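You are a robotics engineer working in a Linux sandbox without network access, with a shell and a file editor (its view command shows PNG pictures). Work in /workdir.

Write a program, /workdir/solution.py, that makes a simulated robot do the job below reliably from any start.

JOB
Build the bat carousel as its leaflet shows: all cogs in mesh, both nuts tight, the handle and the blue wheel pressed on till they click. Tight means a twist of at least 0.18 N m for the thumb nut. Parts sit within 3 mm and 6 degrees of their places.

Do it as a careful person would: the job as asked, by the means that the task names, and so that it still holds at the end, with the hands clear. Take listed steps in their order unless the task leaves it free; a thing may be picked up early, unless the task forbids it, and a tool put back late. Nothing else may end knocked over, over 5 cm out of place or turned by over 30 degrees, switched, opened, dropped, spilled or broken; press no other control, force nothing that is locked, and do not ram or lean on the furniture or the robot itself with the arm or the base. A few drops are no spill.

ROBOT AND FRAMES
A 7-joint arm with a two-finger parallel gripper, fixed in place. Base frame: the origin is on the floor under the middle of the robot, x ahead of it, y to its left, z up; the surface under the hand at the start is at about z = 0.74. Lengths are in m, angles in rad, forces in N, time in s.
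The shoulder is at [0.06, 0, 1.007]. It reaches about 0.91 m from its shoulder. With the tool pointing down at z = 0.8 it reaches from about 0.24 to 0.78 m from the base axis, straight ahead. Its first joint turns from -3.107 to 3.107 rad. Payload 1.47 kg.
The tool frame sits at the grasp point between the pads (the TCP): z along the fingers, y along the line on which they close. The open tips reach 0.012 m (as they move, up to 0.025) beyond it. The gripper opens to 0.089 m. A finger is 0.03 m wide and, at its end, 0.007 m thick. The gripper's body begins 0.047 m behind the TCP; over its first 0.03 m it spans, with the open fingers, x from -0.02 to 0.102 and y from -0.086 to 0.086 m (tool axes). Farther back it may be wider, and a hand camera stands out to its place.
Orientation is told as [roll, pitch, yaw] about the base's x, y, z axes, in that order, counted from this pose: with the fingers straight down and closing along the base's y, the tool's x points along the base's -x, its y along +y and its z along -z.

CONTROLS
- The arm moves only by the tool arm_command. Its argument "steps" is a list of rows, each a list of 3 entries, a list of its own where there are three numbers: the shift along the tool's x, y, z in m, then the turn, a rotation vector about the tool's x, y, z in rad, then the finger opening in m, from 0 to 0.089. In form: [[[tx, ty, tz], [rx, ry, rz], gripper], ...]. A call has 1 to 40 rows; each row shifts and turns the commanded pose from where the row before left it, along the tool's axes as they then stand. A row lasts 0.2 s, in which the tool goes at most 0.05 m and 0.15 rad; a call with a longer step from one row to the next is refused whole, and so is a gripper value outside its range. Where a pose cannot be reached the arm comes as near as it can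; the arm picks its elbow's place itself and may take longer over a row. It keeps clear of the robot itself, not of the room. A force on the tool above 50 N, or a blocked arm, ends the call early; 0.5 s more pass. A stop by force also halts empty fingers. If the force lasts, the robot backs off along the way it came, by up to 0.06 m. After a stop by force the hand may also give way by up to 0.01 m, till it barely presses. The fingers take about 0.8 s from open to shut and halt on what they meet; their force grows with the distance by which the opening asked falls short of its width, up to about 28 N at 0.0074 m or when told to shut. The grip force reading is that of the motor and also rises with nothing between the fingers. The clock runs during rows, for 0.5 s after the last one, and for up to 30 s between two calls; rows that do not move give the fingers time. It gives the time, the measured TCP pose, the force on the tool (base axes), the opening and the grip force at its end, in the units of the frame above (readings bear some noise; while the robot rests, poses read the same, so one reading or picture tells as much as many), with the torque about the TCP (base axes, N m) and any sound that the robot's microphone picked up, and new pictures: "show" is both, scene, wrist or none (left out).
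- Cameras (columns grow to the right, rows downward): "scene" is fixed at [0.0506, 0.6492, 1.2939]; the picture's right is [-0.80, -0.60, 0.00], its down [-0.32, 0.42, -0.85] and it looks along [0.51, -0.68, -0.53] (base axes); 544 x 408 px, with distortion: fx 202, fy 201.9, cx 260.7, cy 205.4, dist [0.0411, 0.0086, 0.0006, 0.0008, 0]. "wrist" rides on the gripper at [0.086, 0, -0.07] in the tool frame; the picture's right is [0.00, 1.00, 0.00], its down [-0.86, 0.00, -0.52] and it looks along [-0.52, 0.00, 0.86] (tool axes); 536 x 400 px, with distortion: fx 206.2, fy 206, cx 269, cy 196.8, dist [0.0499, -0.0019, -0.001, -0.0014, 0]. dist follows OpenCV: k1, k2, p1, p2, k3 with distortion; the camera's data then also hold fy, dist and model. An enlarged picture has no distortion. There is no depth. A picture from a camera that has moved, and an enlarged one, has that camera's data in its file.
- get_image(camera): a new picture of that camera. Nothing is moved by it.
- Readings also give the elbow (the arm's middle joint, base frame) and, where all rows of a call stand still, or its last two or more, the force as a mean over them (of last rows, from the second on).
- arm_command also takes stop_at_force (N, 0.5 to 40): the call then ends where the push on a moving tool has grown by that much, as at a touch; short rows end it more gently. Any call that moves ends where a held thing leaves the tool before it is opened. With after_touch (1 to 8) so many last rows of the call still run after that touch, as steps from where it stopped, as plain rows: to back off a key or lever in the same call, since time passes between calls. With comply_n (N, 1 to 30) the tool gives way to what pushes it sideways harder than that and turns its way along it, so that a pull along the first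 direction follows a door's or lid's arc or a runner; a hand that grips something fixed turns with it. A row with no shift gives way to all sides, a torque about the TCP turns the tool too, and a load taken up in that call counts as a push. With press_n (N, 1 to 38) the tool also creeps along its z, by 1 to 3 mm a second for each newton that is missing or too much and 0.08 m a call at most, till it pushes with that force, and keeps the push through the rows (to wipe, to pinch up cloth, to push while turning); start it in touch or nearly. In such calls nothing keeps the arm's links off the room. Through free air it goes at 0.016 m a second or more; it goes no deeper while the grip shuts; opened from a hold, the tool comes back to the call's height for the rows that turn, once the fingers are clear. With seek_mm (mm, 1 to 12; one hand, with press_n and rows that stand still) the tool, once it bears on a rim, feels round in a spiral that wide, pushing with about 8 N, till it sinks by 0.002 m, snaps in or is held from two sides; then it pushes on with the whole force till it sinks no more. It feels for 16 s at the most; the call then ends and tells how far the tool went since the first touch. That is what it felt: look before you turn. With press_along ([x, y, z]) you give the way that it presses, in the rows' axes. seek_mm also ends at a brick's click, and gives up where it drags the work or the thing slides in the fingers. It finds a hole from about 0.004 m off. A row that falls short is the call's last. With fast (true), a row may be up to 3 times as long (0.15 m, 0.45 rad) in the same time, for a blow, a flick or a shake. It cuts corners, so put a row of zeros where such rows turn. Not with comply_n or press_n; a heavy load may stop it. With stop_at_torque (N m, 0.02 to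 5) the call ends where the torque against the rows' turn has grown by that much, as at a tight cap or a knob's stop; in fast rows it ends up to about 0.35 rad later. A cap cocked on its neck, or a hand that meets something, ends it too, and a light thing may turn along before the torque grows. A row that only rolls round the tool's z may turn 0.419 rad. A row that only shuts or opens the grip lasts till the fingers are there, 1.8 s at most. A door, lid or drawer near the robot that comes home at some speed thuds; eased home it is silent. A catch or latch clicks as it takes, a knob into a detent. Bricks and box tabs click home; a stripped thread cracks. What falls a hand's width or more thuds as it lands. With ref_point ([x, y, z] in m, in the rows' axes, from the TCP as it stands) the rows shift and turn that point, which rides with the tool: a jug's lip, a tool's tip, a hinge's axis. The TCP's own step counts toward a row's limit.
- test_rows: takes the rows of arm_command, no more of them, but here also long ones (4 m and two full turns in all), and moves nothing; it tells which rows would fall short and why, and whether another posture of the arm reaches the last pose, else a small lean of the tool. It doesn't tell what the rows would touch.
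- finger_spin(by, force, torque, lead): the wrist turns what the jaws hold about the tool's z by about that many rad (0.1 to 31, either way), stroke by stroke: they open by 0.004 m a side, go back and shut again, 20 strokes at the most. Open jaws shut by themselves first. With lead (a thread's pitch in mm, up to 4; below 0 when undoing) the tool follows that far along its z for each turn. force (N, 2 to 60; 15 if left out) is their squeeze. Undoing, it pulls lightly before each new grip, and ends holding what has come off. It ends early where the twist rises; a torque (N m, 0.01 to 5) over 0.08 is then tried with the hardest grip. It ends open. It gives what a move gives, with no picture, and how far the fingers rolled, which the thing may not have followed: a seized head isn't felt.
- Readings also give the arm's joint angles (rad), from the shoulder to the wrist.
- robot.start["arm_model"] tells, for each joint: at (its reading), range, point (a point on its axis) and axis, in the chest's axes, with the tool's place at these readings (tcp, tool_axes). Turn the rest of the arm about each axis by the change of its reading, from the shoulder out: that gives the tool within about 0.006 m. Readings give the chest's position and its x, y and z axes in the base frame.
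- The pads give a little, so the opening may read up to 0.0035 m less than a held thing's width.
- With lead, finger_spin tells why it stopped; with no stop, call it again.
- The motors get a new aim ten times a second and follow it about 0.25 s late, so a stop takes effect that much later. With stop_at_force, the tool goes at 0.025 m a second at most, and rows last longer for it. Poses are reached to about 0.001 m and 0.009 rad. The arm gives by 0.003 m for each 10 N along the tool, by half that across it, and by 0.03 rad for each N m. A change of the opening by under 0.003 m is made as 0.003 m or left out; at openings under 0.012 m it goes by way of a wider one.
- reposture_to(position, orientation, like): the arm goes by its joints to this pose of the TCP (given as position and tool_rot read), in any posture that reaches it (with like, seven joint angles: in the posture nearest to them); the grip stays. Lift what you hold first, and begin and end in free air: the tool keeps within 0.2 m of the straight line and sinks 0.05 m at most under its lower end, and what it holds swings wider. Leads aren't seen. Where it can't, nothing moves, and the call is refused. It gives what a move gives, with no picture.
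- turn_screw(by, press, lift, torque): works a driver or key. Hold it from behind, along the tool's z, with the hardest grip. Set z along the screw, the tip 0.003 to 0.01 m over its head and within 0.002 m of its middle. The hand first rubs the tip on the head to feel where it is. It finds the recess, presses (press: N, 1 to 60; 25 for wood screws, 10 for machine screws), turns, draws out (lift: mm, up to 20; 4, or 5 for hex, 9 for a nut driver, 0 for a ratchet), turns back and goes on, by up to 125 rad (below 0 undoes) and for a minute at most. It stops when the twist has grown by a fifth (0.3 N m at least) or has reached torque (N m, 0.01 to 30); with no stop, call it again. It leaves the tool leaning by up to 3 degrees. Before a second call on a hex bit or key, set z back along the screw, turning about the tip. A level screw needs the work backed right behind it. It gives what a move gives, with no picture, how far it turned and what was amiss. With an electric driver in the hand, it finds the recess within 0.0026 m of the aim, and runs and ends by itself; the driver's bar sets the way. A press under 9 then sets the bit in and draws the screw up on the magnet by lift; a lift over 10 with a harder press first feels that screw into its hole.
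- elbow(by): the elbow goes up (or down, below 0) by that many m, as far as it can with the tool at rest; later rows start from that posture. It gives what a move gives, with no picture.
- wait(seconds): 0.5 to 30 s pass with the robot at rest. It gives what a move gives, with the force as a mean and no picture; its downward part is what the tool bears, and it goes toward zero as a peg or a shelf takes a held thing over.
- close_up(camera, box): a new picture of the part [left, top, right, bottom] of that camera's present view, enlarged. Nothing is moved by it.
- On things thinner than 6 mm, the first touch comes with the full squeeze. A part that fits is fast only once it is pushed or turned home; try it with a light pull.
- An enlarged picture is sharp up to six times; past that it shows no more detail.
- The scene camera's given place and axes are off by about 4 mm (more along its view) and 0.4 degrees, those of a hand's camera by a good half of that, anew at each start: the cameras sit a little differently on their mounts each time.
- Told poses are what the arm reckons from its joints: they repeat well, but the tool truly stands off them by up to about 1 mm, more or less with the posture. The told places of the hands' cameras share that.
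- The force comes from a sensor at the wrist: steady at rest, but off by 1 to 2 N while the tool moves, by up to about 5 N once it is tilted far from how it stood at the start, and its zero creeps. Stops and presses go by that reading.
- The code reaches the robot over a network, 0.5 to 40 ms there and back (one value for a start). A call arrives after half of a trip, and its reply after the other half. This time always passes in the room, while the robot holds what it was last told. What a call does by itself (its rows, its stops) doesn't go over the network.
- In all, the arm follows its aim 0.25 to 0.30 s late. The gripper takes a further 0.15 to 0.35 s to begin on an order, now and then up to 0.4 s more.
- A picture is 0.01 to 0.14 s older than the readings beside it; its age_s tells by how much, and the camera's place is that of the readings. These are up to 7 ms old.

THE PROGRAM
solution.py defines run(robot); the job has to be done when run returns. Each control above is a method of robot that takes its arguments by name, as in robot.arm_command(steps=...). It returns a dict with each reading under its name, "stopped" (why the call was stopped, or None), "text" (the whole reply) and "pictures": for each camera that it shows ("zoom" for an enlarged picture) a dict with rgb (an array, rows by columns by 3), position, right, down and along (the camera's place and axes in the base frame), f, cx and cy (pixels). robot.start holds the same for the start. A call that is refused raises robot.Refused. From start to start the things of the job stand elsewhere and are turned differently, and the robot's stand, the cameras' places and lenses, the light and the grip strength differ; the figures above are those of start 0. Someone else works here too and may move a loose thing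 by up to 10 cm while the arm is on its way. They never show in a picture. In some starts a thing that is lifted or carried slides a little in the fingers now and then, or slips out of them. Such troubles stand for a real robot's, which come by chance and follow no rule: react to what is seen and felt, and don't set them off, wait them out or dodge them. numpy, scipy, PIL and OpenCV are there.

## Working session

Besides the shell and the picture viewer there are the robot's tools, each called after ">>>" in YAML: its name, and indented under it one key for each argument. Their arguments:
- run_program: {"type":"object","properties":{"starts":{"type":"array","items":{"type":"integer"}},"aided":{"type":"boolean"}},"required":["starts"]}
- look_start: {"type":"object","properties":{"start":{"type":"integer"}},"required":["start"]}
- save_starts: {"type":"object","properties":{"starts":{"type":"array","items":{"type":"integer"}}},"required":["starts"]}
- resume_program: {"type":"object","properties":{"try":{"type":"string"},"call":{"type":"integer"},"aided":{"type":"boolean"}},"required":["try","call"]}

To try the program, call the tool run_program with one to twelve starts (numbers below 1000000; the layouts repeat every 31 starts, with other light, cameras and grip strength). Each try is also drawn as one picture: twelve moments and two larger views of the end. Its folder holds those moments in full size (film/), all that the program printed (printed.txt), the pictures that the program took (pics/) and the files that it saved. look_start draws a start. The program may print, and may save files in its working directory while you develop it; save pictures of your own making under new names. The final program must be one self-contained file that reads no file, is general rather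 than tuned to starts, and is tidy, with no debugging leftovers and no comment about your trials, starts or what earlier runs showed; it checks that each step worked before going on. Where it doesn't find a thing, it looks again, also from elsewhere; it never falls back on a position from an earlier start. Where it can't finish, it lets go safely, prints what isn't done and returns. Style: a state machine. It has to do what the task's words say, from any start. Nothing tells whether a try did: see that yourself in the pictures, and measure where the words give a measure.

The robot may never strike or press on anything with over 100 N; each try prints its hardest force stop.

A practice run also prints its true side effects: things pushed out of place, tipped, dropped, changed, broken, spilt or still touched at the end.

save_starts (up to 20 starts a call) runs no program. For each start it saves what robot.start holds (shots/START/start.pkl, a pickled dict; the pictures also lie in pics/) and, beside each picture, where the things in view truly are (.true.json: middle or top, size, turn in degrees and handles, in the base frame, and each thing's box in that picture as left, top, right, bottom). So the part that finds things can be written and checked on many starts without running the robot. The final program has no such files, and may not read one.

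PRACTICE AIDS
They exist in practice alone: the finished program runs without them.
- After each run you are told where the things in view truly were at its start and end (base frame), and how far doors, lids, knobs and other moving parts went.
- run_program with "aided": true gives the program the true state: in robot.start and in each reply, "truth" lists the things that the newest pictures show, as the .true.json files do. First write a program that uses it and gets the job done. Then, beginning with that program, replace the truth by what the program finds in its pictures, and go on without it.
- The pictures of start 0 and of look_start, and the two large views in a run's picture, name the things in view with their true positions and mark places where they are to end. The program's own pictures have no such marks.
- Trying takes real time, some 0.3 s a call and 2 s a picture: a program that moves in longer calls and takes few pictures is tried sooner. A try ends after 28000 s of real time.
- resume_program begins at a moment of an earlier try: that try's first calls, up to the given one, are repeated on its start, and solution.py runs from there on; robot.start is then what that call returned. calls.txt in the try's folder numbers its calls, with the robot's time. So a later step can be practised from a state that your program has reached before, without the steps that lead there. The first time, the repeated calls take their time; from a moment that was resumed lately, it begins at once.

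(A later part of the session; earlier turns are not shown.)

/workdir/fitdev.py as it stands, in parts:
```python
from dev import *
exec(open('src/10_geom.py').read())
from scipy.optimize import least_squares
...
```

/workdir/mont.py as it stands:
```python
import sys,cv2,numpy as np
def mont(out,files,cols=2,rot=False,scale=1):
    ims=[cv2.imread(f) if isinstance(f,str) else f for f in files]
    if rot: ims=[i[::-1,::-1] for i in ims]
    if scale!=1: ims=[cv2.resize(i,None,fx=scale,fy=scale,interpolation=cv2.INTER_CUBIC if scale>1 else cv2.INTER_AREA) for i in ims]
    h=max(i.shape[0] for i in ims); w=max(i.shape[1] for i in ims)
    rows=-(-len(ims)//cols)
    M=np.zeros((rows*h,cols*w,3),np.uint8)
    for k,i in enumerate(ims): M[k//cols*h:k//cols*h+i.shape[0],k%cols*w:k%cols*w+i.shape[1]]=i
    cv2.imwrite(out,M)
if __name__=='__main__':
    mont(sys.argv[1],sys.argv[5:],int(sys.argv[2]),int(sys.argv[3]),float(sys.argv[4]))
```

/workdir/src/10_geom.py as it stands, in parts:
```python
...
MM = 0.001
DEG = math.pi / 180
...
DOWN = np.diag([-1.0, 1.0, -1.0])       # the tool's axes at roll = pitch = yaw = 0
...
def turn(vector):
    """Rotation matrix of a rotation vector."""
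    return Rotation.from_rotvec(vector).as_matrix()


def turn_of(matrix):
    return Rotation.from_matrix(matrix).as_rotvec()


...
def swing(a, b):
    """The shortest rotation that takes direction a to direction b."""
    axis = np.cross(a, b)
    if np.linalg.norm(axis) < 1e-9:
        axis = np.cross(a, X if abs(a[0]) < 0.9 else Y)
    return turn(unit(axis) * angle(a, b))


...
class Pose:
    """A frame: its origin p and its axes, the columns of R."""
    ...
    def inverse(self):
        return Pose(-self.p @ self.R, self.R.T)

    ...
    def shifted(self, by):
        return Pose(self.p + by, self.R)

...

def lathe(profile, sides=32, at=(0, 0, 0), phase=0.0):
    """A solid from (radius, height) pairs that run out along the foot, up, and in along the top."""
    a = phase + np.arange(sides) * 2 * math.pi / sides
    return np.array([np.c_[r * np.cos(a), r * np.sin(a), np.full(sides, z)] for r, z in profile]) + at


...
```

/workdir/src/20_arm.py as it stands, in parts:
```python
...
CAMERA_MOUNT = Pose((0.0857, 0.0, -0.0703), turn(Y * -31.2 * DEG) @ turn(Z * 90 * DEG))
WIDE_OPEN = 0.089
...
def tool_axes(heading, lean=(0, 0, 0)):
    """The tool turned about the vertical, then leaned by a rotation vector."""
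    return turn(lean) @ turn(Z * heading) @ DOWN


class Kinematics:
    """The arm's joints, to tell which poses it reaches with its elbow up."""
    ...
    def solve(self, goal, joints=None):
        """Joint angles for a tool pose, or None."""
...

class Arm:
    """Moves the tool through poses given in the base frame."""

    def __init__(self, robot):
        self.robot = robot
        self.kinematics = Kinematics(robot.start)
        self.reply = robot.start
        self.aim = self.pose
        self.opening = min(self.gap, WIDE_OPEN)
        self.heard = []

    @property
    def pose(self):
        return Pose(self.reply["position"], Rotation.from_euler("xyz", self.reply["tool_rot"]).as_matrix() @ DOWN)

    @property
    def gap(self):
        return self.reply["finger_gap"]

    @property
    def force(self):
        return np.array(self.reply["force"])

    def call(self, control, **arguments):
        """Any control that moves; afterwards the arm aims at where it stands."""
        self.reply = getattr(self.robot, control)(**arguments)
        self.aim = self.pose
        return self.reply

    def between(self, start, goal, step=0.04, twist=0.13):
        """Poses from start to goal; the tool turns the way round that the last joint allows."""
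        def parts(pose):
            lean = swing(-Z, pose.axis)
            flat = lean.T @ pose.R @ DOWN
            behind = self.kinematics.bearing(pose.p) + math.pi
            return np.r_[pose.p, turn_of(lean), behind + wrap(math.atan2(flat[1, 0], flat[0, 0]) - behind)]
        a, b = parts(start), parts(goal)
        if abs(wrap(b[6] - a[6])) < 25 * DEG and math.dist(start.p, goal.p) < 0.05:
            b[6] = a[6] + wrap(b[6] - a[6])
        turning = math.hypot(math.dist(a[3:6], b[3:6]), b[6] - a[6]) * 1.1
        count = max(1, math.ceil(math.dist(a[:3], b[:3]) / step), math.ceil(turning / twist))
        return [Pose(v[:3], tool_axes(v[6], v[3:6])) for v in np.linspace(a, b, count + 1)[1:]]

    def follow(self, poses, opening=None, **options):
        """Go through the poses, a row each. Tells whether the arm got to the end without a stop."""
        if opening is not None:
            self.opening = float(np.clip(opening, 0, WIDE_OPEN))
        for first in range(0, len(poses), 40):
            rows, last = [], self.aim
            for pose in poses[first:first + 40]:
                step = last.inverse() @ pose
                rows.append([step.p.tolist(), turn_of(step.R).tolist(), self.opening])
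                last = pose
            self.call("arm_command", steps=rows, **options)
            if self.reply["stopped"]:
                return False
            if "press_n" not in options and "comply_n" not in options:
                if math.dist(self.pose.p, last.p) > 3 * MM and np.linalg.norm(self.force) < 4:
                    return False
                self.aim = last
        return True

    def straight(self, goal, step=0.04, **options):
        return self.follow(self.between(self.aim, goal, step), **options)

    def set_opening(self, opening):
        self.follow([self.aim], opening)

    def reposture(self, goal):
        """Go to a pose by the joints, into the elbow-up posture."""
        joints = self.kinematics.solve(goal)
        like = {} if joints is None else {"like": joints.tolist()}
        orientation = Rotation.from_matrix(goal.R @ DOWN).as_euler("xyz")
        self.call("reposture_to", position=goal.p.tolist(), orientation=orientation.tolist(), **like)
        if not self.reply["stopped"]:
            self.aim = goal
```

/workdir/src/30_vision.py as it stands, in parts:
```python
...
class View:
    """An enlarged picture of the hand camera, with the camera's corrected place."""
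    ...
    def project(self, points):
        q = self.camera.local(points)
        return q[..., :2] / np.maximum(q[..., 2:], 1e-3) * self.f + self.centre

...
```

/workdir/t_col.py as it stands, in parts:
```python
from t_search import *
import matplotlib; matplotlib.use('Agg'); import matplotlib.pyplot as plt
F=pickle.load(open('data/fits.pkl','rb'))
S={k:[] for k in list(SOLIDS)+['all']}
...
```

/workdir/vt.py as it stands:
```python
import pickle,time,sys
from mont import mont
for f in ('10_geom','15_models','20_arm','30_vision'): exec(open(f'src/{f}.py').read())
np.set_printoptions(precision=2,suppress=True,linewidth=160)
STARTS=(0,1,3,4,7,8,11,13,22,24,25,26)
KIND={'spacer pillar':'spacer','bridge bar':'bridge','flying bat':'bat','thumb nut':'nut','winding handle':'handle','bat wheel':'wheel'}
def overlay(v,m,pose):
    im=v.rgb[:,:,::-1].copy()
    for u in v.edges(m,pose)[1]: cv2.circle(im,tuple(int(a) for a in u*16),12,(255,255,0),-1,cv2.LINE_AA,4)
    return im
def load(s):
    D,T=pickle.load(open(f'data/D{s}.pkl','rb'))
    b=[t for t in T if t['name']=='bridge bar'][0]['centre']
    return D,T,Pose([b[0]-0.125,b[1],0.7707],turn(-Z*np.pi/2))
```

```bash
cd /workdir && python3 - <<'EOF'
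s=open('t_col.py').read()
s=s.replace("import matplotlib; matplotlib.use('Agg'); import matplotlib.pyplot as plt\n","")
s=s[:s.index('fig,ax=')]+'''
A=np.concatenate(S['all']); ims=[]
px=lambda B:np.clip(np.c_[(B[:,0]+1.6)*150,(1.2-B[:,1])*150].astype(int),0,449)
for k in S:
    if k in('bridge','all'): continue
    im=np.full((450,450,3),255,np.uint8)
    for g in np.arange(-1.5,1.5,0.5):
        u=px(np.array([[g,g]]))[0]; im[:,u[0]]=im[u[1]]=(0 if g==0 else 220)
    u=px(A); im[u[:,1],u[:,0]]=160; B=np.concatenate(S[k]); u=px(B)
    im[u[:,1],u[:,0]]=cv2.applyColorMap(np.clip((B[:,2]+1.5)/2.2*255,0,255).astype(np.uint8)[:,None],cv2.COLORMAP_JET)[:,0]
    cv2.putText(im,k,(5,15),0,0.6,0); ims.append(im); print(k,np.percentile(B,[15,50,85],axis=0).T.ravel())
mont('v/a.png',ims,3)
'''
open('t_col.py','w').write(s)
EOF
python3 t_col.py
```

```text
0 [0.25 0.38 4.74] [0.16 0.29 4.83]
1 [0.24 0.43 4.86] [0.15 0.32 4.96]
3 [0.32 0.45 4.71] [0.22 0.36 4.8 ]
4 [0.22 0.36 4.98] [0.14 0.26 5.08]
7 [0.26 0.43 4.58] [0.18 0.35 4.68]
8 [0.26 0.38 4.74] [0.17 0.29 4.83]
11 [0.19 0.35 5.18] [0.11 0.25 5.25]
13 [0.23 0.38 4.95] [0.15 0.27 5.02]
22 [0.31 0.39 4.78] [0.22 0.3  4.88]
24 [0.24 0.39 5.02] [0.16 0.29 5.08]
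25 [0.24 0.42 4.84] [0.15 0.32 4.96]
26 [0.14 0.3  4.94] [0.06 0.19 5.04]
orange cog [ 0.33  0.43  0.49  0.16  0.57  0.8  -0.62 -0.41 -0.23]
white cog [-0.26 -0.24 -0.22 -0.35 -0.33 -0.29 -0.21  0.22  0.55]
green cog [-0.89 -0.82 -0.64  0.15  0.47  0.63 -0.38 -0.03  0.12]
purple cog [ 0.03  0.15  0.26 -1.11 -0.97 -0.82 -1.19 -0.82 -0.45]
spacer [-0.23 -0.05  0.02 -0.36 -0.11  0.03 -0.33 -0.16  0.42]
nut [-0.22 -0.02  0.07  0.13  0.47  0.72 -0.84  0.13  0.56]
handle [-0.09 -0.04  0.06  0.34  0.67  1.03 -0.5   0.19  0.46]
wheel [-0.51 -0.43 -0.23 -0.92 -0.84 -0.16 -0.37 -0.11  0.54]
bat [-0.12 -0.04  0.02 -0.26 -0.1   0.03 -1.33 -1.09 -0.34]
```

View /workdir/v/a.png

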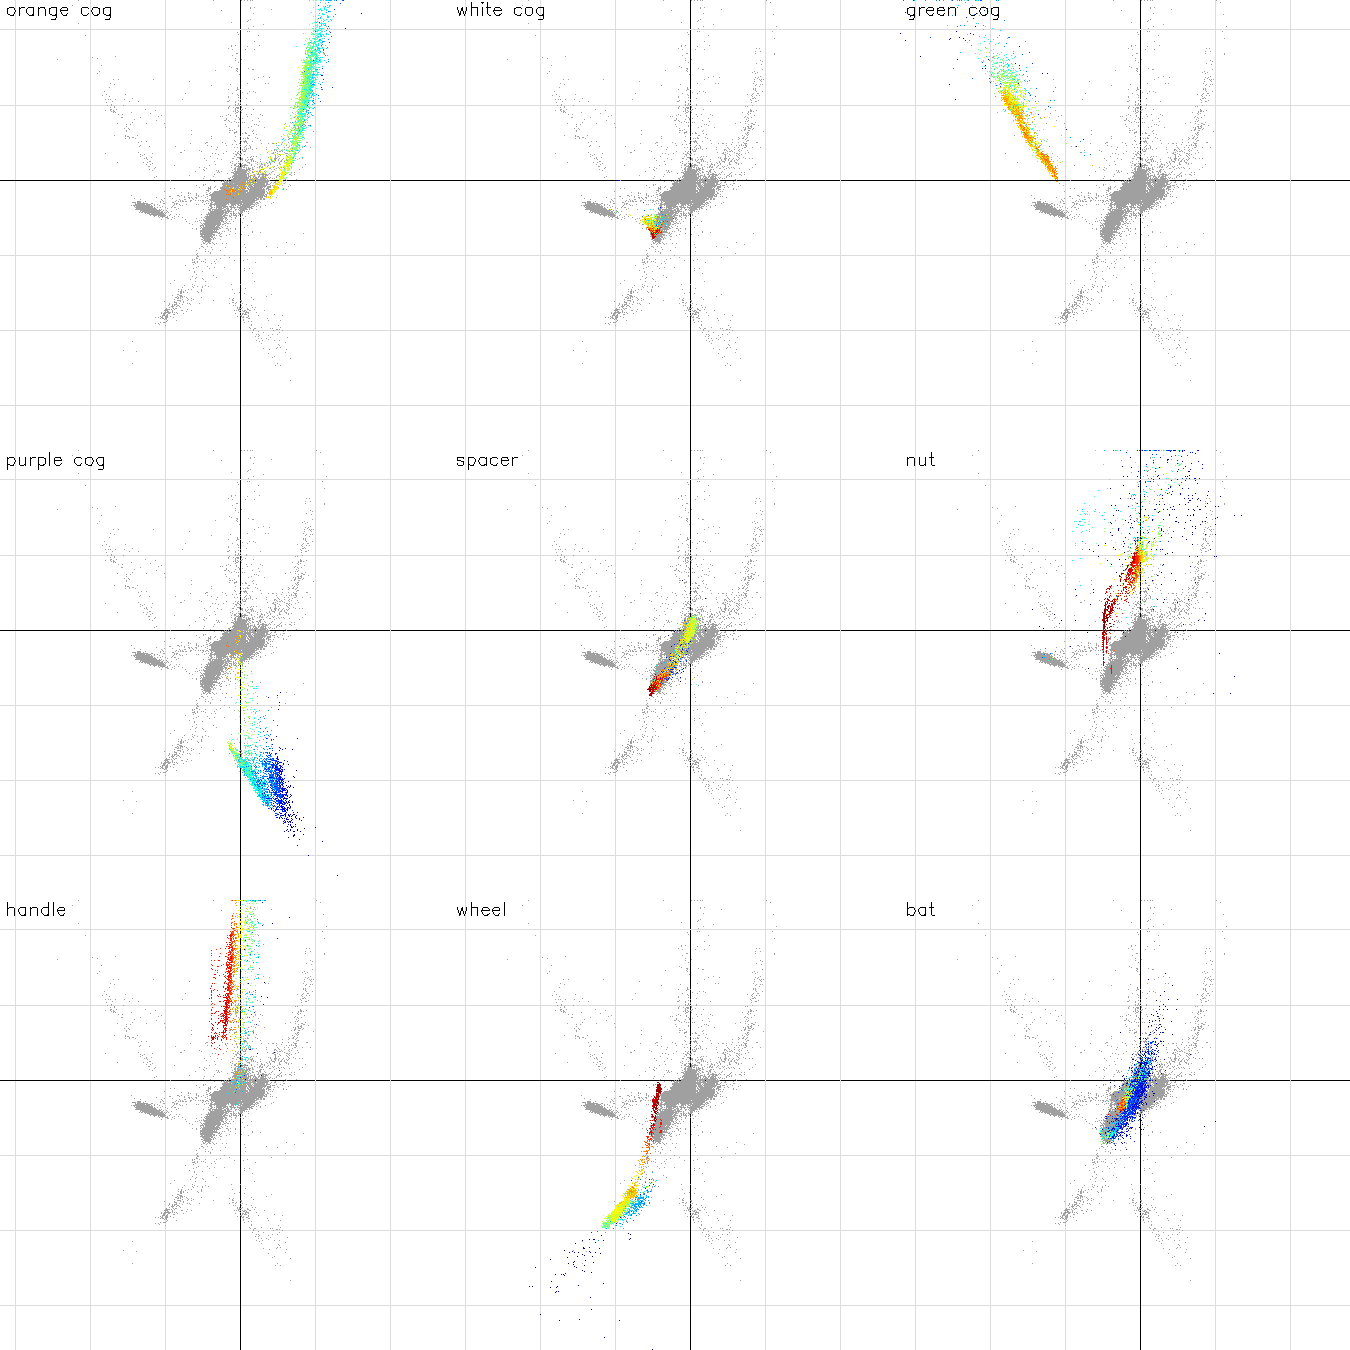

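```bash
cd /workdir && cat > t_leaf.py <<'EOF'
from vt import *
LENS=pickle.load(open('data/lens.pkl','rb'))
s=int(sys.argv[1]); D,T,site=load(s); lens=Pose(*LENS[s][2:])
V=[View(d['pic'],lens) for d in D if d['tag'] in('tile','over')]
ims=[]
for v in V:
    im=v.rgb[:,:,::-1].copy()
    for y in (240,260,280,300):
        for x in np.arange(-200,201,20):
            u=v.project(site(np.array([x,y,-30.8])*MM)); cv2.circle(im,tuple(u.astype(int)),1,(0,0,255),-1)
    ims.append(im)
print([ (i,v.camera.p) for i,v in enumerate(V)])
mont('v/a.png',[ims[i] for i in (0,3,4,8,9,10)],3,True,1.1)
EOF
python3 t_leaf.py 24
```

```text
[(0, array([0.42, 0.05, 1.2 ])), (1, array([ 0.3 , -0.3 ,  1.13])), (2, array([ 0.3 , -0.3 ,  1.13])), (3, array([0.3 , 0.05, 1.13])), (4, array([0.3 , 0.05, 1.13])), (5, array([0.3 , 0.4 , 1.13])), (6, array([0.3 , 0.4 , 1.13])), (7, array([0.53, 0.4 , 1.13])), (8, array([0.53, 0.4 , 1.13])), (9, array([0.53, 0.05, 1.13])), (10, array([0.53, 0.05, 1.13])), (11, array([ 0.53, -0.3 ,  1.13])), (12, array([ 0.53, -0.3 ,  1.13]))]
```

View /workdir/v/a.png

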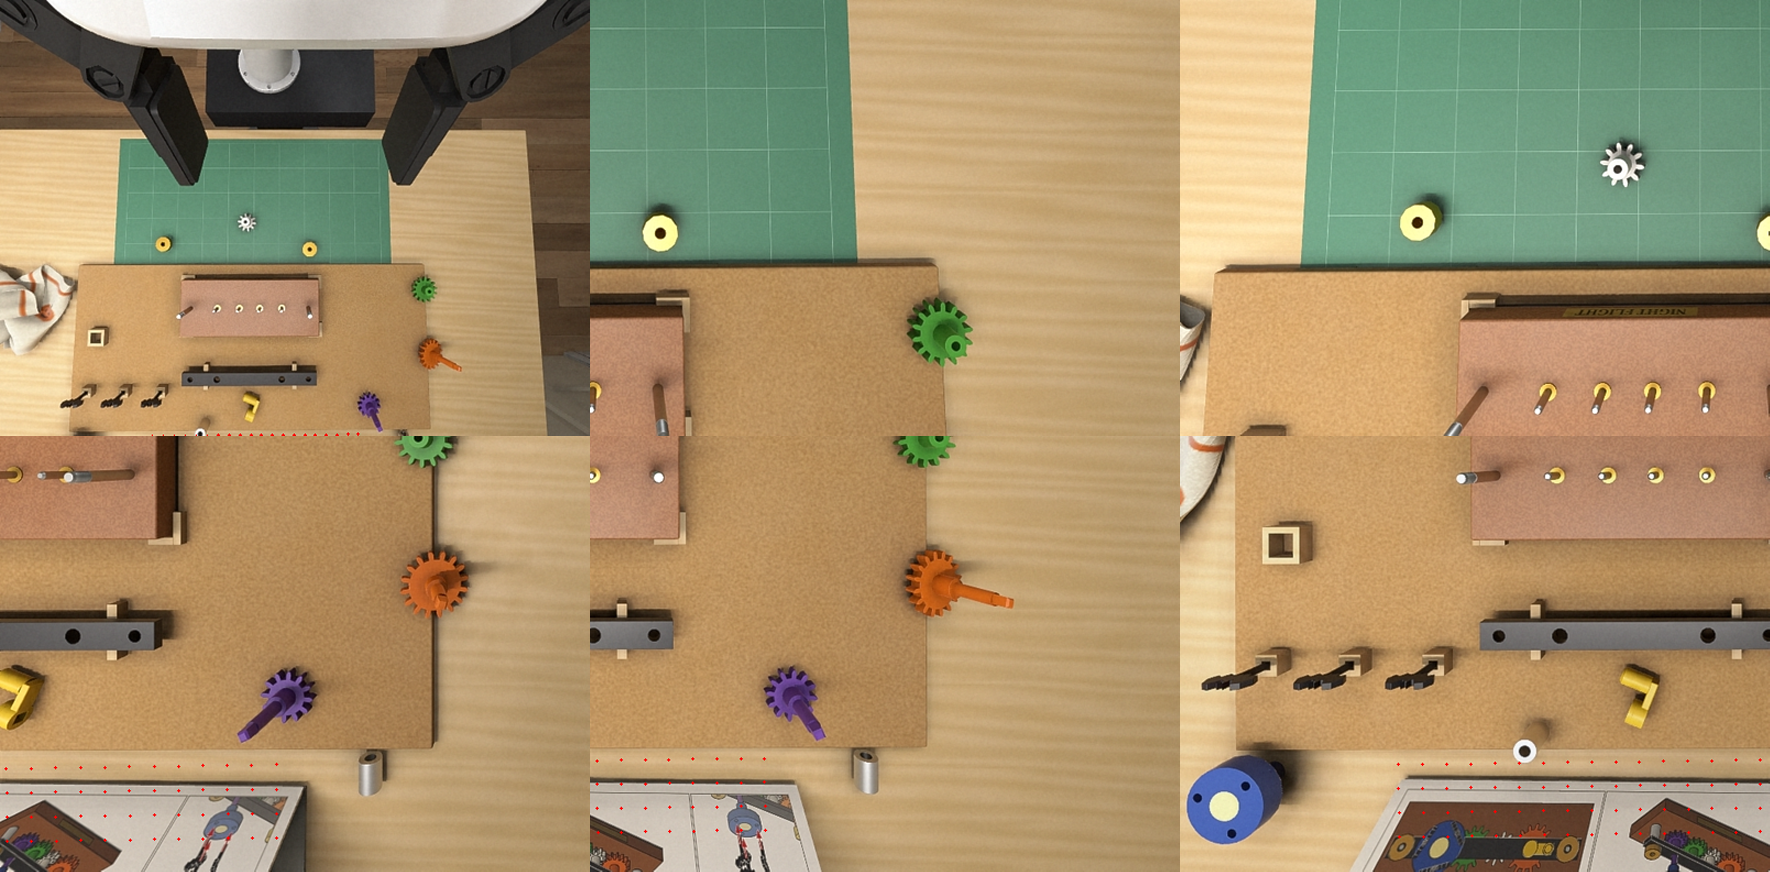

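```bash
cd /workdir && cat > t_mount.py <<'EOF'
from vt import *
M=[]
for s in range(40):
    d=pickle.load(open(f'shots/{s}/start.pkl','rb')); p=d['pictures']['wrist']
    T=Pose(d['position'],Rotation.from_euler('xyz',d['tool_rot']).as_matrix()@DOWN)
    m=T.inverse()@Pose(p['position'],np.c_[p['right'],p['down'],p['along']])
    M.append(np.r_[m.p/MM,turn_of(CAMERA_MOUNT.R.T@m.R)/DEG,p['f'],p['cx'],p['cy'],p['dist'][0],d['chest position'],d['position']])
M=np.array(M); print(M.min(0)); print(M.max(0)); print(d.keys(), p.keys()); print(d['text']); print(d['arm_model'])
EOF
python3 t_mount.py; head -c 1500 runs/010_start0/calls.txt; grep -h -i "short" runs/010_start*/printed.txt | head -3 | cut -c1-900
```

```text
[ 84.4   -1.17 -70.6   -0.08  -0.12  -0.11 206.2  269.   196.8    0.05  -0.    -0.     1.01   0.29  -0.33   0.99]
[ 86.7    1.3  -69.97   0.22   0.11   0.11 206.2  269.   196.8    0.05   0.     0.     1.01   0.53   0.38   1.1 ]
dict_keys(['stopped', 'text', 'time_s', 'position', 'tool_rot', 'force', 'wrist_torque', 'finger_gap', 'grip_force', 'joint angles', 'elbow', 'chest position', 'chest axes', 'pictures', 'arm_model']) dict_keys(['position', 'right', 'down', 'along', 'f', 'cx', 'cy', 'fy', 'dist', 'model', 'age_s', 'rgb'])
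time_s: 0.0
position: [0.4247, 0.3235, 1.0493]
tool_rot: [0.0, 0.0, 0.002]
force: [0.0, 0.0, 0.0]
wrist_torque: [0.0, 0.0, 0.0]
finger_gap: 0.089
grip_force: 0.1
joint angles: [0.691, 0.026, 0.035, 1.775, -0.002, 1.34, -2.416]
elbow: [0.1051, 0.0399, 1.298]
chest position: [-0.0001, 0.0001, 1.007]
chest axes: [[1.0, 0.0, 0.0], [0.0, 1.0, 0.0], [0.0, 0.0, 1.0]]
{'at': [0.69045, 0.02688, 0.03578, 1.77413, -0.00105, 1.34059, -2.41606], 'range': [[-3.05433, 3.05433], [-2.02458, 2.05949], [-3.05433, 3.05433], [-0.05236, 3.15905], [-3.05433, 3.05433], [-1.65806, 3.10669], [-3.05433, 3.05433]], 'point': [[0.06, 0.0, 0.0], [0.06, 0.0, 0.0], [0.0661, 0.005, 0.2929], [0.1053, 0.0399, 0.2915], [0.3679, 0.2731, 0.2888], [0.3679, 0.2731, 0.2888], [0.4247, 0.3235, 0.1918]], 'axis': [[0.0, 0.0, 1.0], [-0.6369, 0.7709, 0.0], [0.0207, 0.0171, 0.9996], [-0.6641, 0.7477, 0.001], [0.7278, 0.6467, -0.2283], [-0.6643, 0.7475, -0.0001], [0.0, -0.0001, -1.0]], 'slides': [False, False, False, False, False, False, False], 'tcp': [0.4247, 0.3235, 0.042], 'tool_axes': [[-1.0, -0.001, 0.0], [-0.001, 1.0, -0.0001], [0.0, -0.0001, -1.0]]}
1 3.1 s reposture_to
2 3.2 s get_image
3 3.2 s close_up
4 6.5 s arm_command
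5 6.5 s close_up
6 6.5 s close_up
7 9.7 s arm_command
8 9.7 s close_up
9 9.7 s close_up
10 12.3 s arm_command
11 12.3 s close_up
12 12.4 s close_up
13 14.9 s arm_command
14 14.9 s close_up
15 14.9 s close_up
16 18.1 s arm_command
17 18.1 s close_up
18 18.1 s close_up
19 20.4 s arm_command
20 20.4 s close_up
21 20.5 s close_up
22 23.2 s arm_command
23 24.7 s arm_command
24 24.7 s close_up
25 24.8 s close_up
26 27.5 s arm_command
27 27.5 s close_up
28 27.5 s close_up
29 30.9 s arm_command
30 30.9 s close_up
31 30.9 s close_up
32 32.5 s arm_command
33 32.5 s close_up
34 32.5 s close_up
35 38.6 s arm_command
36 38.7 s close_up
37 38.7 s close_up
38 40.2 s arm_command
39 40.2 s close_up
40 40.3 s close_up
41 41.2 s arm_command
42 45.9 s arm_command
43 45.9 s close_up
44 47.8 s arm_command
45 47.9 s close_up
46 49.8 s arm_command
47 49.8 s close_up
48 52.5 s arm_command
49 52.5 s close_up
50 55.4 s arm_command
51 55.4 s close_up
52 57.4 s arm_command
53 57.4 s close_up
54 59.3 s arm_command
55 59.3 s close_up
56 62.0 s arm_command
57 62.1 s close_up
58 65.2 s arm_command
59 65.2 s close_up
60 67.9 s arm_command
61 67.9 s close_up
62 70.7 s arm_command
63 70.7 s close_up
64 72.6 s arm_command
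65 72.6 s close_up
66 74.4 s arm_command
67 74.4 s close_up
68 76.3 s arm_command
69 76.4 s close_up
70 78.0 s arm_command
71 78.1 s close_up
72 80.0 s arm_command
73 80.0 s close_up
74 82.1 s arm_command
75 82.2 s closshort bridge bar [ 0.55864227 -0.15474122  0.92142219] time_s: 78.0
short winding handle [0.53247448 0.05852307 0.92060879] time_s: 71.5
short green cog [0.32698486 0.3909971  0.92393453] time_s: 104.5
```

```bash
cd /workdir && python3 - <<'EOF'
s=open('src/20_arm.py').read()
s=s[:s.index('class Arm:')]+'''class Arm:
    """Moves the tool through poses given in the base frame."""

    def __init__(self, robot):
        self.robot = robot
        self.kinematics = Kinematics(robot.start)
        self.reply = robot.start
        self.error = Pose()             # from the tool's pose as read to its pose as the camera has it
        self.aim = self.pose
        self.opening = min(self.gap, WIDE_OPEN)

    @property
    def pose(self):
        axes = Rotation.from_euler("xyz", self.reply["tool_rot"]).as_matrix() @ DOWN
        return Pose(self.reply["position"], axes) @ self.error

    @property
    def gap(self):
        return self.reply["finger_gap"]

    @property
    def force(self):
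        return np.array(self.reply["force"])

    @property
    def joints(self):
        return np.array(self.reply["joint angles"])

    def stands_at(self, pose):
        """Take the tool's pose from a picture; later rows start from it."""
        self.error = self.error @ self.pose.inverse() @ pose
        self.aim = pose

    def call(self, control, **arguments):
        """Any control that moves; afterwards the arm aims at where it stands."""
        self.reply = getattr(self.robot, control)(**arguments)
        self.aim = self.pose
        return self.reply

    def between(self, start, goal, step=0.04):
        """Poses from start to goal, round the base; the tool turns the way that the last joint allows."""
        def polar(pose):
            bearing = self.kinematics.bearing(pose.p)
            axes = turn(-Z * bearing) @ pose.R
            lean = swing(-Z, axes[:, 2])
            flat = lean.T @ axes @ DOWN
            reach = math.dist(pose.p[:2], self.kinematics.shoulder[:2])
            return np.r_[bearing, reach, pose.p[2], turn_of(lean), math.atan2(-flat[1, 0], -flat[0, 0])]

        def cartesian(v):
            about = turn(Z * v[0])
            place = self.kinematics.shoulder * [1, 1, 0] + about @ [v[1], 0, v[2]]
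            return Pose(place, about @ tool_axes(v[6] + math.pi, v[3:6]))

        a, b = polar(start), polar(goal)
        way = math.hypot((b[0] - a[0]) * max(a[1], b[1]), *(b - a)[1:3])
        turning = abs(b[6] - a[6] + b[0] - a[0]) + math.dist(a[3:6], b[3:6]) + abs(b[0] - a[0])
        count = max(1, math.ceil(way / step), math.ceil(turning / 0.14))
        return [cartesian(v) for v in np.linspace(a, b, count + 1)[1:]]

    def follow(self, poses, opening=None, **options):
        """Go through the poses, a row each. Tells whether the arm got to the end without a stop."""
        if opening is not None:
            self.opening = float(np.clip(opening, 0, WIDE_OPEN))
        for first in range(0, len(poses), 40):
            rows, last = [], self.aim
            for pose in poses[first:first + 40]:
                step = last.inverse() @ pose
                rows.append([step.p.tolist(), turn_of(step.R).tolist(), self.opening])
                last = pose
            self.call("arm_command", steps=rows, **options)
            if self.reply["stopped"] or "out of reach" in self.reply["text"]:
                return False
            if "press_n" not in options:
                self.aim = last
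        return True

    def glide(self, poses, opening=None):
        """Go through the poses and come to rest at the last."""
        last, before = poses[-1], ([self.aim] + poses)[-2]
        ease = [blend(before, last, share) for share in (0.6, 0.9)] if math.dist(before.p, last.p) > 5 * MM else []
        return self.follow(poses[:-1] + ease + [last] * 3, opening)

    def line(self, goal, step):
        """Poses on the straight way to a goal nearby."""
        count = math.ceil(max(math.dist(self.aim.p, goal.p) / step, turned(self.aim, goal) / 0.1, 1))
        return [blend(self.aim, goal, (k + 1) / count) for k in range(count)]

    def set_opening(self, opening):
        self.follow([self.aim] * 2, opening)

    def reposture(self, goal):
        """Go to a pose by the joints, into the elbow-up posture."""
        joints = self.kinematics.solve(goal)
        like = {} if joints is None else {"like": joints.tolist()}
        orientation = Rotation.from_matrix(goal.R @ DOWN).as_euler("xyz")
        self.call("reposture_to", position=goal.p.tolist(), orientation=orientation.tolist(), **like)
'''
open('src/20_arm.py','w').write(s)
g=open('src/10_geom.py').read()
g=g.replace('''def lathe(profile''','''def turned(a, b):
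    """The angle between the axes of two poses."""
    return np.linalg.norm(turn_of(a.R.T @ b.R))


def blend(a, b, share):
    return Pose(a.p + share * (b.p - a.p), a.R @ turn(share * turn_of(a.R.T @ b.R)))


def lathe(profile''',1)
open('src/10_geom.py','w').write(g)
EOF
cat > dev_log.py <<'EOF'


# ---- dev only
import pickle, time as _time
class Logged:
    def __init__(s, robot):
        s._r = robot; s.start = robot.start; s.Refused = robot.Refused; s.f = open('log.txt', 'w'); s.n = 0; s.last = robot.start
    def note(s, *a):
        print(*a, file=s.f, flush=True)
    def __getattr__(s, name):
        def call(**k):
            s.n += 1
            brief = {a: (len(v) if a == 'steps' else np.round(v, 4).tolist() if isinstance(v, (list, float)) else v) for a, v in k.items()}
            if 'steps' in k: brief['sum'] = (np.sum([r[0] for r in k['steps']], 0) * 1000).round(1).tolist(); brief['g'] = round(k['steps'][-1][2] * 1000, 1)
            try: r = getattr(s._r, name)(**k)
            except s.Refused as e:
                s.n -= 1; s.note('   REFUSED', name, brief, e); raise
            s.last = r
            if name in ('close_up', 'get_image'): return r
            known = ('time_s', 'position', 'tool_rot', 'force:', 'wrist_torque', 'finger_gap', 'grip_force', 'joint angles', 'elbow:', 'chest')
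            extra = ' | '.join(l for l in r['text'].split('\n') if not l.startswith(known) and l.strip())
            s.note(f'   #{s.n}', name.replace('arm_command', 'arm'), str(brief).replace("'", ''), '->', r.get('position'), 'F', r.get('force'), 'gap', r.get('finger_gap'), 'j', np.round(r.get('joint angles', [0] * 7), 1)[[2, 5, 6]], extra)
            return r
        return call
EOF
cat > x_leaf.py <<'EOF'
def run(robot):
    robot=Logged(robot); arm=Arm(robot); D=[]
    def snap(tag,box):
        r=robot.close_up(camera='wrist',box=box); D.append(dict(tag=tag,pic=r['pictures']['zoom'],truth=r.get('truth')))
        v=View(D[-1]['pic'],Pose()); robot.note(tag,'aim err',((v.tool.p-arm.aim.p)/MM).round(2),(turn_of(v.tool.R@arm.aim.R.T)/DEG).round(2),'read err',((v.tool.p-arm.pose.p)/MM).round(2)); arm.stands_at(v.tool)
    def station(b,r,z,h):
        return Pose([0.06+r*math.cos(b),r*math.sin(b),z],tool_axes(b+h))
    first=True
    for b in (-50,-28,-6,16,38,60):
        T=station(b*DEG+0.02,0.52,1.05,np.pi/2)
        if first: arm.reposture(T); first=False
        arm.glide(arm.between(arm.aim,T))
        snap('tile',[30,5,298,205]); snap('tile',[238,5,506,205])
    for y in (0.3,0.05,-0.2):
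        arm.glide(arm.between(arm.aim,Pose([0.55,y,1.02],tool_axes(np.pi,-Y*0.95))))
        snap('leaf',[0,0,536,400])
    pickle.dump(D,open('D.pkl','wb'))
EOF
cat src/10_geom.py src/15_models.py src/20_arm.py src/30_vision.py dev_log.py x_leaf.py > solution.py
```

```text
(no output)
```

>>> run_program:
  starts: [24]
  aided: true

```text
start 24: the program ran to its end; ended at 27 s after 25 calls; force stops 0; side effects: none; picture: runs/011_start24/film.png
truly, at the start (base frame, m): orange cog middle [0.632, 0.312, 0.777], turned -14.0 degrees; white cog middle [0.387, -0.041, 0.751], turned 47.0 degrees; green cog middle [0.515, 0.295, 0.76], turned 125.0 degrees; purple cog middle [0.721, 0.186, 0.779], turned -66.0 degrees; spacer pillar middle [0.787, 0.25, 0.748], turned 90.0 degrees; spacer pillar middle [0.753, -0.112, 0.761], turned 170.0 degrees; bridge bar middle [0.668, -0.03, 0.763], turned -90.0 degrees; flying bat middle [0.693, -0.19, 0.772], turned -90.0 degrees; flying bat middle [0.693, -0.256, 0.772], turned -90.0 degrees; flying bat middle [0.693, -0.322, 0.772], turned -90.0 degrees; thumb nut middle [0.439, 0.08, 0.747], turned 52.0 degrees; thumb nut middle [0.429, -0.199, 0.747], turned 73.0 degrees; winding handle middle [0.721, -0.033, 0.757], turned -22.0 degrees; bat wheel middle [0.791, -0.336, 0.759], turned 164.0 degrees; carousel plinth middle [0.543, -0.03, 0.782], turned -90.0 degrees; tea towel middle [0.548, -0.503, 0.76], its own corners [[0.542, -0.635, 0.741], [0.608, -0.521, 0.742], [0.491, -0.398, 0.741], [0.521, -0.587, 0.759]], 23% lying open
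truly, at the end (base frame, m): orange cog middle [0.632, 0.312, 0.777], turned -14.0 degrees; white cog middle [0.387, -0.041, 0.751], turned 47.0 degrees; green cog middle [0.515, 0.295, 0.76], turned 125.0 degrees; purple cog middle [0.721, 0.186, 0.779], turned -66.0 degrees; spacer pillar middle [0.787, 0.25, 0.748], turned 90.0 degrees; spacer pillar middle [0.753, -0.112, 0.761], turned 170.0 degrees; bridge bar middle [0.668, -0.03, 0.763], turned -90.0 degrees; flying bat middle [0.693, -0.19, 0.772], turned -90.0 degrees; flying bat middle [0.693, -0.256, 0.772], turned -90.0 degrees; flying bat middle [0.693, -0.322, 0.772], turned -90.0 degrees; thumb nut middle [0.439, 0.08, 0.747], turned 52.0 degrees; thumb nut middle [0.429, -0.199, 0.747], turned 73.0 degrees; winding handle middle [0.721, -0.033, 0.757], turned -22.0 degrees; bat wheel middle [0.791, -0.336, 0.759], turned 164.0 degrees; carousel plinth middle [0.543, -0.03, 0.782], turned -90.0 degrees; bat carousel board middle [0.618, -0.03, 0.75], turned -90.0 degrees
```

```bash
cd /workdir && cut -c1-220 runs/011_start24/log.txt && python3 - <<'EOF'
from vt import *
D=pickle.load(open('runs/011_start24/D.pkl','rb'))
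mont('v/a.png',[d['pic']['rgb'][:,:,::-1] for d in D if d['tag']=='leaf']+[d['pic']['rgb'][:,:,::-1] for d in D[2:8]],3)
EOF
```

```text
   #1 reposture_to {position: [0.4021, -0.3916, 1.05], orientation: [0.0, 0.0, 0.7181], like: [-0.8533, 0.1404, -0.0, 1.6338, 0.0, 1.3673, 1.5707]} -> [0.4025, -0.392, 1.0502] F [0.0, 0.1, 0.1] gap 0.0887 j [-0.   1.4  1
   #2 arm {steps: 3, sum: [-0.0, 0.5, 0.2], g: 88.7} -> [0.4019, -0.3909, 1.05] F [0.1, -0.2, 0.0] gap 0.0887 j [-0.   1.4  1.6] mean force: [0.02, -0.18, 0.01] | joints allow a turn about the tool's z of: [1.396, -4.538
tile aim err [0.34 1.41 0.21] [ 0.03 -0.07 -0.17] read err [0.59 0.73 0.21]
tile aim err [ 0. -0.  0.] [ 0. -0. -0.] read err [ 0. -0.  0.]
   #5 arm {steps: 10, sum: [-198.2, 5.5, 0.4], g: 88.7} -> [0.5227, -0.2354, 1.049] F [0.0, -0.2, -0.1] gap 0.0887 j [0.1 1.4 1.6] mean force: [0.02, -0.13, -0.14] | joints allow a turn about the tool's z of: [1.396, -4.
tile aim err [-0.5   0.23 -1.25] [-0.27  0.13  0.32] read err [ 0.46 -0.17 -0.45]
tile aim err [0. 0. 0.] [0. 0. 0.] read err [ 0.  0. -0.]
   #8 arm {steps: 10, sum: [-199.5, 4.6, -1.9], g: 88.7} -> [0.5768, -0.0449, 1.0509] F [0.1, -0.3, -0.1] gap 0.0887 j [0.3 1.4 1.6] mean force: [-0.02, -0.25, -0.06] | joints allow a turn about the tool's z of: [1.396, 
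tile aim err [-0.67 -0.02  0.79] [-0.    0.02 -0.09] read err [ 0.26 -0.08  0.14]
tile aim err [ 0.01 -0.1  -0.  ] [-0.    0.   -0.01] read err [ 0.01 -0.1  -0.  ]
   #11 arm {steps: 10, sum: [-199.6, 5.3, 0.8], g: 88.7} -> [0.556, 0.1532, 1.0509] F [0.0, -0.2, -0.1] gap 0.0887 j [0.4 1.4 1.6] mean force: [0.0, -0.11, -0.11] | joints allow a turn about the tool's z of: [1.396, -4.7
tile aim err [-0.23  0.39  0.86] [ 0.05 -0.28 -0.06] read err [ 0.33 -0.49  0.06]
tile aim err [ 0.   0.  -0.1] [ 0.  0. -0.] read err [ 0.   0.  -0.1]
   #14 arm {steps: 10, sum: [-199.1, 5.9, 0.7], g: 88.7} -> [0.4622, 0.3279, 1.0509] F [0.0, -0.1, 0.0] gap 0.0887 j [0.7 1.4 1.6] mean force: [-0.11, -0.01, -0.02] | joints allow a turn about the tool's z of: [1.396, -5
tile aim err [-0.37  0.25  0.97] [0.08 0.18 0.15] read err [ 0.28 -0.08  0.21]
tile aim err [ 0.01  0.01 -0.  ] [ 0. -0. -0.] read err [ 0.01  0.01 -0.  ]
   #17 arm {steps: 10, sum: [-199.1, 5.5, 1.3], g: 88.7} -> [0.3101, 0.4547, 1.0506] F [-0.1, -0.1, -0.1] gap 0.0887 j [0.9 1.4 1.7] mean force: [0.04, -0.03, -0.07] | joints allow a turn about the tool's z of: [1.396, -
tile aim err [-0.18  0.05  0.59] [-0.16  0.15  0.13] read err [ 0.24 -0.06 -0.08]
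tile aim err [-0.01  0.09  0.  ] [-0.    0.    0.01] read err [-0.01  0.09  0.  ]
   #20 arm {steps: 19, sum: [227.0, 96.4, 106.5], g: 88.7} -> [0.5493, 0.298, 1.0192] F [0.1, -0.2, 0.1] gap 0.0887 j [0.7 0.5 1.7] mean force: [0.12, -0.13, 0.08] | joints allow a turn about the tool's z of: [1.222, -4.
leaf aim err [-0.11 -1.38 -0.78] [ 0.23 -0.13 -0.16] read err [ 0.5  -0.47 -0.1 ]
   #22 arm {steps: 11, sum: [1.2, 248.6, -0.2], g: 88.7} -> [0.549, 0.0492, 1.0207] F [-0.1, -0.1, 0.1] gap 0.0887 j [ 0.5 -0.2  1.5] mean force: [-0.01, -0.22, 0.14] | joints allow a turn about the tool's z of: [4.189, 
leaf aim err [-0.34 -0.15  0.69] [-0.23  0.09 -0.08] read err [ 0.07  0.03 -0.02]
   #24 arm {steps: 11, sum: [-0.8, 249.8, 1.2], g: 88.7} -> [0.5496, -0.2004, 1.0193] F [0.1, 0.0, 0.3] gap 0.0887 j [ 0.1 -0.6  1.3] mean force: [-0.04, -0.06, 0.16] | joints allow a turn about the tool's z of: [1.745, 
leaf aim err [ 0.5   0.68 -0.78] [ 0.15 -0.14 -0.07] read err [ 0.24  0.43 -0.08]
```

View /workdir/v/a.png

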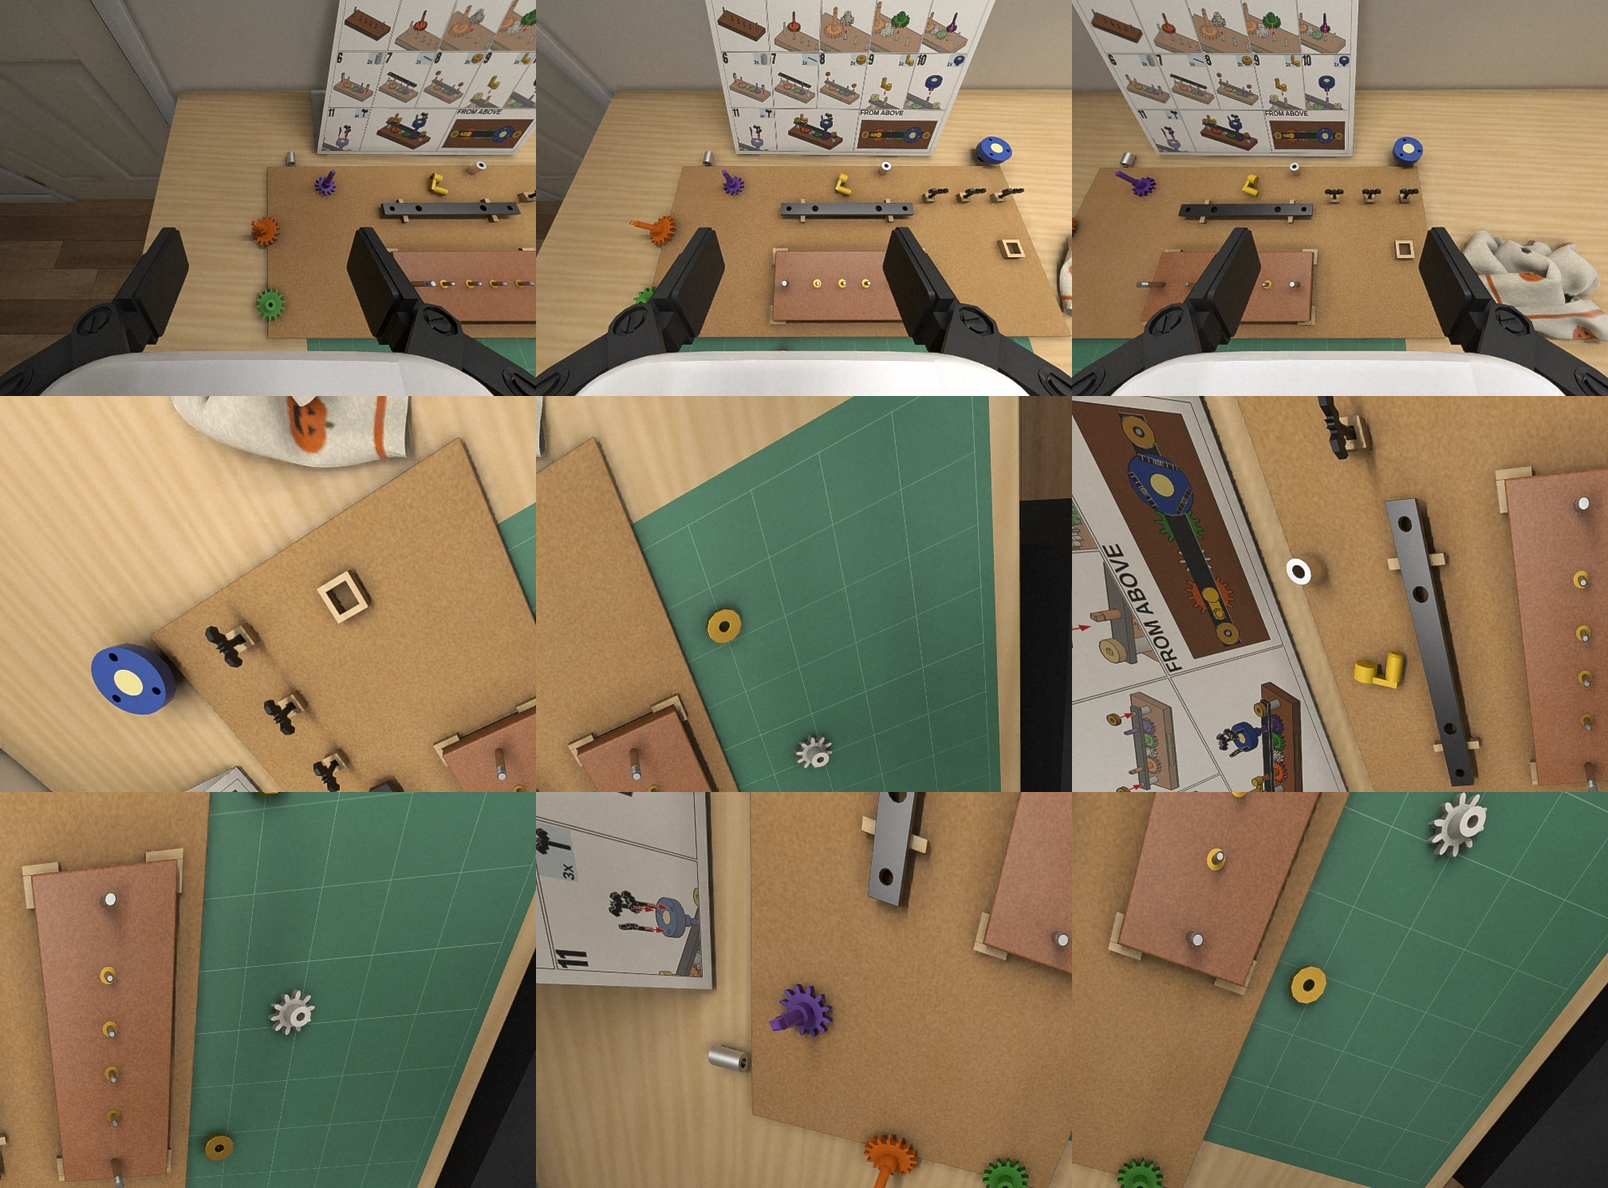

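```bash
cd /workdir && cat > t_leaf.py <<'EOF'
from vt import *
from scipy.optimize import least_squares
LENS=pickle.load(open('data/lens.pkl','rb')); lens=Pose(*LENS[24][2:])
D=pickle.load(open('runs/011_start24/D.pkl','rb')); V=[View(d['pic'],lens) for d in D if d['tag']=='leaf']
def sheet(x):
    R=turn(Z*x[3])@turn(X*x[4]); return Pose(x[:3],R)
obs=[(0,-1,0,(318,154)),(1,-1,0,(199,154)),(1,1,0,(396,157)),(2,-1,0,(89,154)),(2,1,0,(280,157))]
side=[(0,-1,(332,0)),(1,-1,(170,0)),(1,1,(460,0)),(2,1,(286,0)),(2,-1,(0,12))]
def res(x):
    S=sheet(x); r=[]
    for i,s,h,u in obs: r+=list(V[i].project(S([s*x[5],0,0]))-u)
    for k,(i,s,u) in enumerate(side): r+=list(V[i].project(S([s*x[5],x[6+k],0]))-u)
    return r
o=least_squares(res,[0.8,0,0.74,-np.pi/2,1.1,0.21]+[0.25]*5); np.set_printoptions(precision=4); print(o.x,o.x[3:5]/DEG,np.round(o.fun,1))
EOF
python3 t_leaf.py
cat > x_step.py <<'EOF'
def run(robot):
    robot=Logged(robot); arm=Arm(robot)
    def snap(tag):
        v=View(robot.close_up(camera='wrist',box=[200,100,290,168])['pictures']['zoom'],Pose())
        print(tag,'aim err',((v.tool.p-arm.aim.p)/MM).round(2),(turn_of(v.tool.R@arm.aim.R.T)/DEG).round(2),'read err',((v.tool.p-arm.pose.p)/MM).round(2),file=robot.f); return v
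    T=Pose([0.54,0.0,0.92],tool_axes(np.pi))
    arm.reposture(T); arm.glide([T]); arm.stands_at(snap('first').tool)
    for d in [X*.3]*3+[-X*.3]*3+[Y*.3]*3+[-Y*.3]*3+[-Z*5]*4+[X*0]*2+[Z*5]*2:
        arm.glide([arm.aim.shifted(d*MM)]); snap(str(d))
    arm.glide(arm.between(arm.aim,Pose([0.45,0.4,0.92],tool_axes(np.pi)))); snap('far')
    print(arm.reply['text'],file=robot.f)
    print(arm.call('elbow',by=0.1)['text'],file=robot.f); snap('elbow')
    arm.glide(arm.between(arm.aim,Pose([0.8,0.45,0.92],tool_axes(np.pi))))
    print(arm.reply['text'],file=robot.f)
EOF
cat src/10_geom.py src/15_models.py src/20_arm.py src/30_vision.py dev_log.py x_step.py > solution.py
```

```text
[ 0.8011 -0.0128  0.7394 -1.5915  1.0703  0.212   0.2453  0.2478  0.2488  0.2511  0.2418] [-91.1859  61.325 ] [-3.4 -0.9  0.6 -0.1 -0.8 -1.3 -1.6  2.1  0.6  0.3  4.4  0.6 -3.7  0.8 -0.3 -0.1  0.4  0.   2.3 -1.4]
```

>>> run_program:
  starts: [0]
  aided: true

```text
start 0: the program ran to its end; ended at 37 s after 48 calls; force stops 0; side effects: none; picture: runs/012_start0/film.png
truly, at the start (base frame, m): orange cog middle [0.683, 0.315, 0.776], turned 32.0 degrees; white cog middle [0.381, 0.181, 0.751], turned -121.0 degrees; green cog middle [0.497, 0.354, 0.751], turned -109.0 degrees; purple cog middle [0.74, -0.011, 0.779], turned 132.0 degrees; spacer pillar middle [0.738, 0.233, 0.761], turned -136.0 degrees; spacer pillar middle [0.714, 0.046, 0.761], turned 85.0 degrees; bridge bar middle [0.668, -0.03, 0.763], turned -90.0 degrees; flying bat middle [0.693, -0.19, 0.772], turned -90.0 degrees; flying bat middle [0.693, -0.322, 0.772], turned -90.0 degrees; thumb nut middle [0.483, -0.342, 0.756], turned -102.0 degrees; thumb nut middle [0.46, -0.215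, 0.751], turned 88.0 degrees; winding handle middle [0.751, -0.173, 0.757], turned 3.0 degrees; bat wheel middle [0.564, -0.258, 0.768], turned -70.0 degrees; carousel plinth middle [0.543, -0.03, 0.782], turned -90.0 degrees; bat carousel board middle [0.618, -0.03, 0.75], turned -90.0 degrees
truly, at the end (base frame, m): orange cog middle [0.683, 0.315, 0.776], turned 32.0 degrees; white cog middle [0.381, 0.181, 0.751], turned -121.0 degrees; green cog middle [0.497, 0.354, 0.751], turned -109.0 degrees; purple cog middle [0.74, -0.011, 0.779], turned 132.0 degrees; spacer pillar middle [0.738, 0.233, 0.761], turned -136.0 degrees; spacer pillar middle [0.714, 0.046, 0.761], turned 85.0 degrees; bridge bar middle [0.668, -0.03, 0.763], turned -90.0 degrees; thumb nut middle [0.46, -0.215, 0.751], turned 88.0 degrees; winding handle middle [0.751, -0.173, 0.757], turned 3.0 degrees; bat wheel middle [0.564, -0.258, 0.768], turned -70.0 degrees
```

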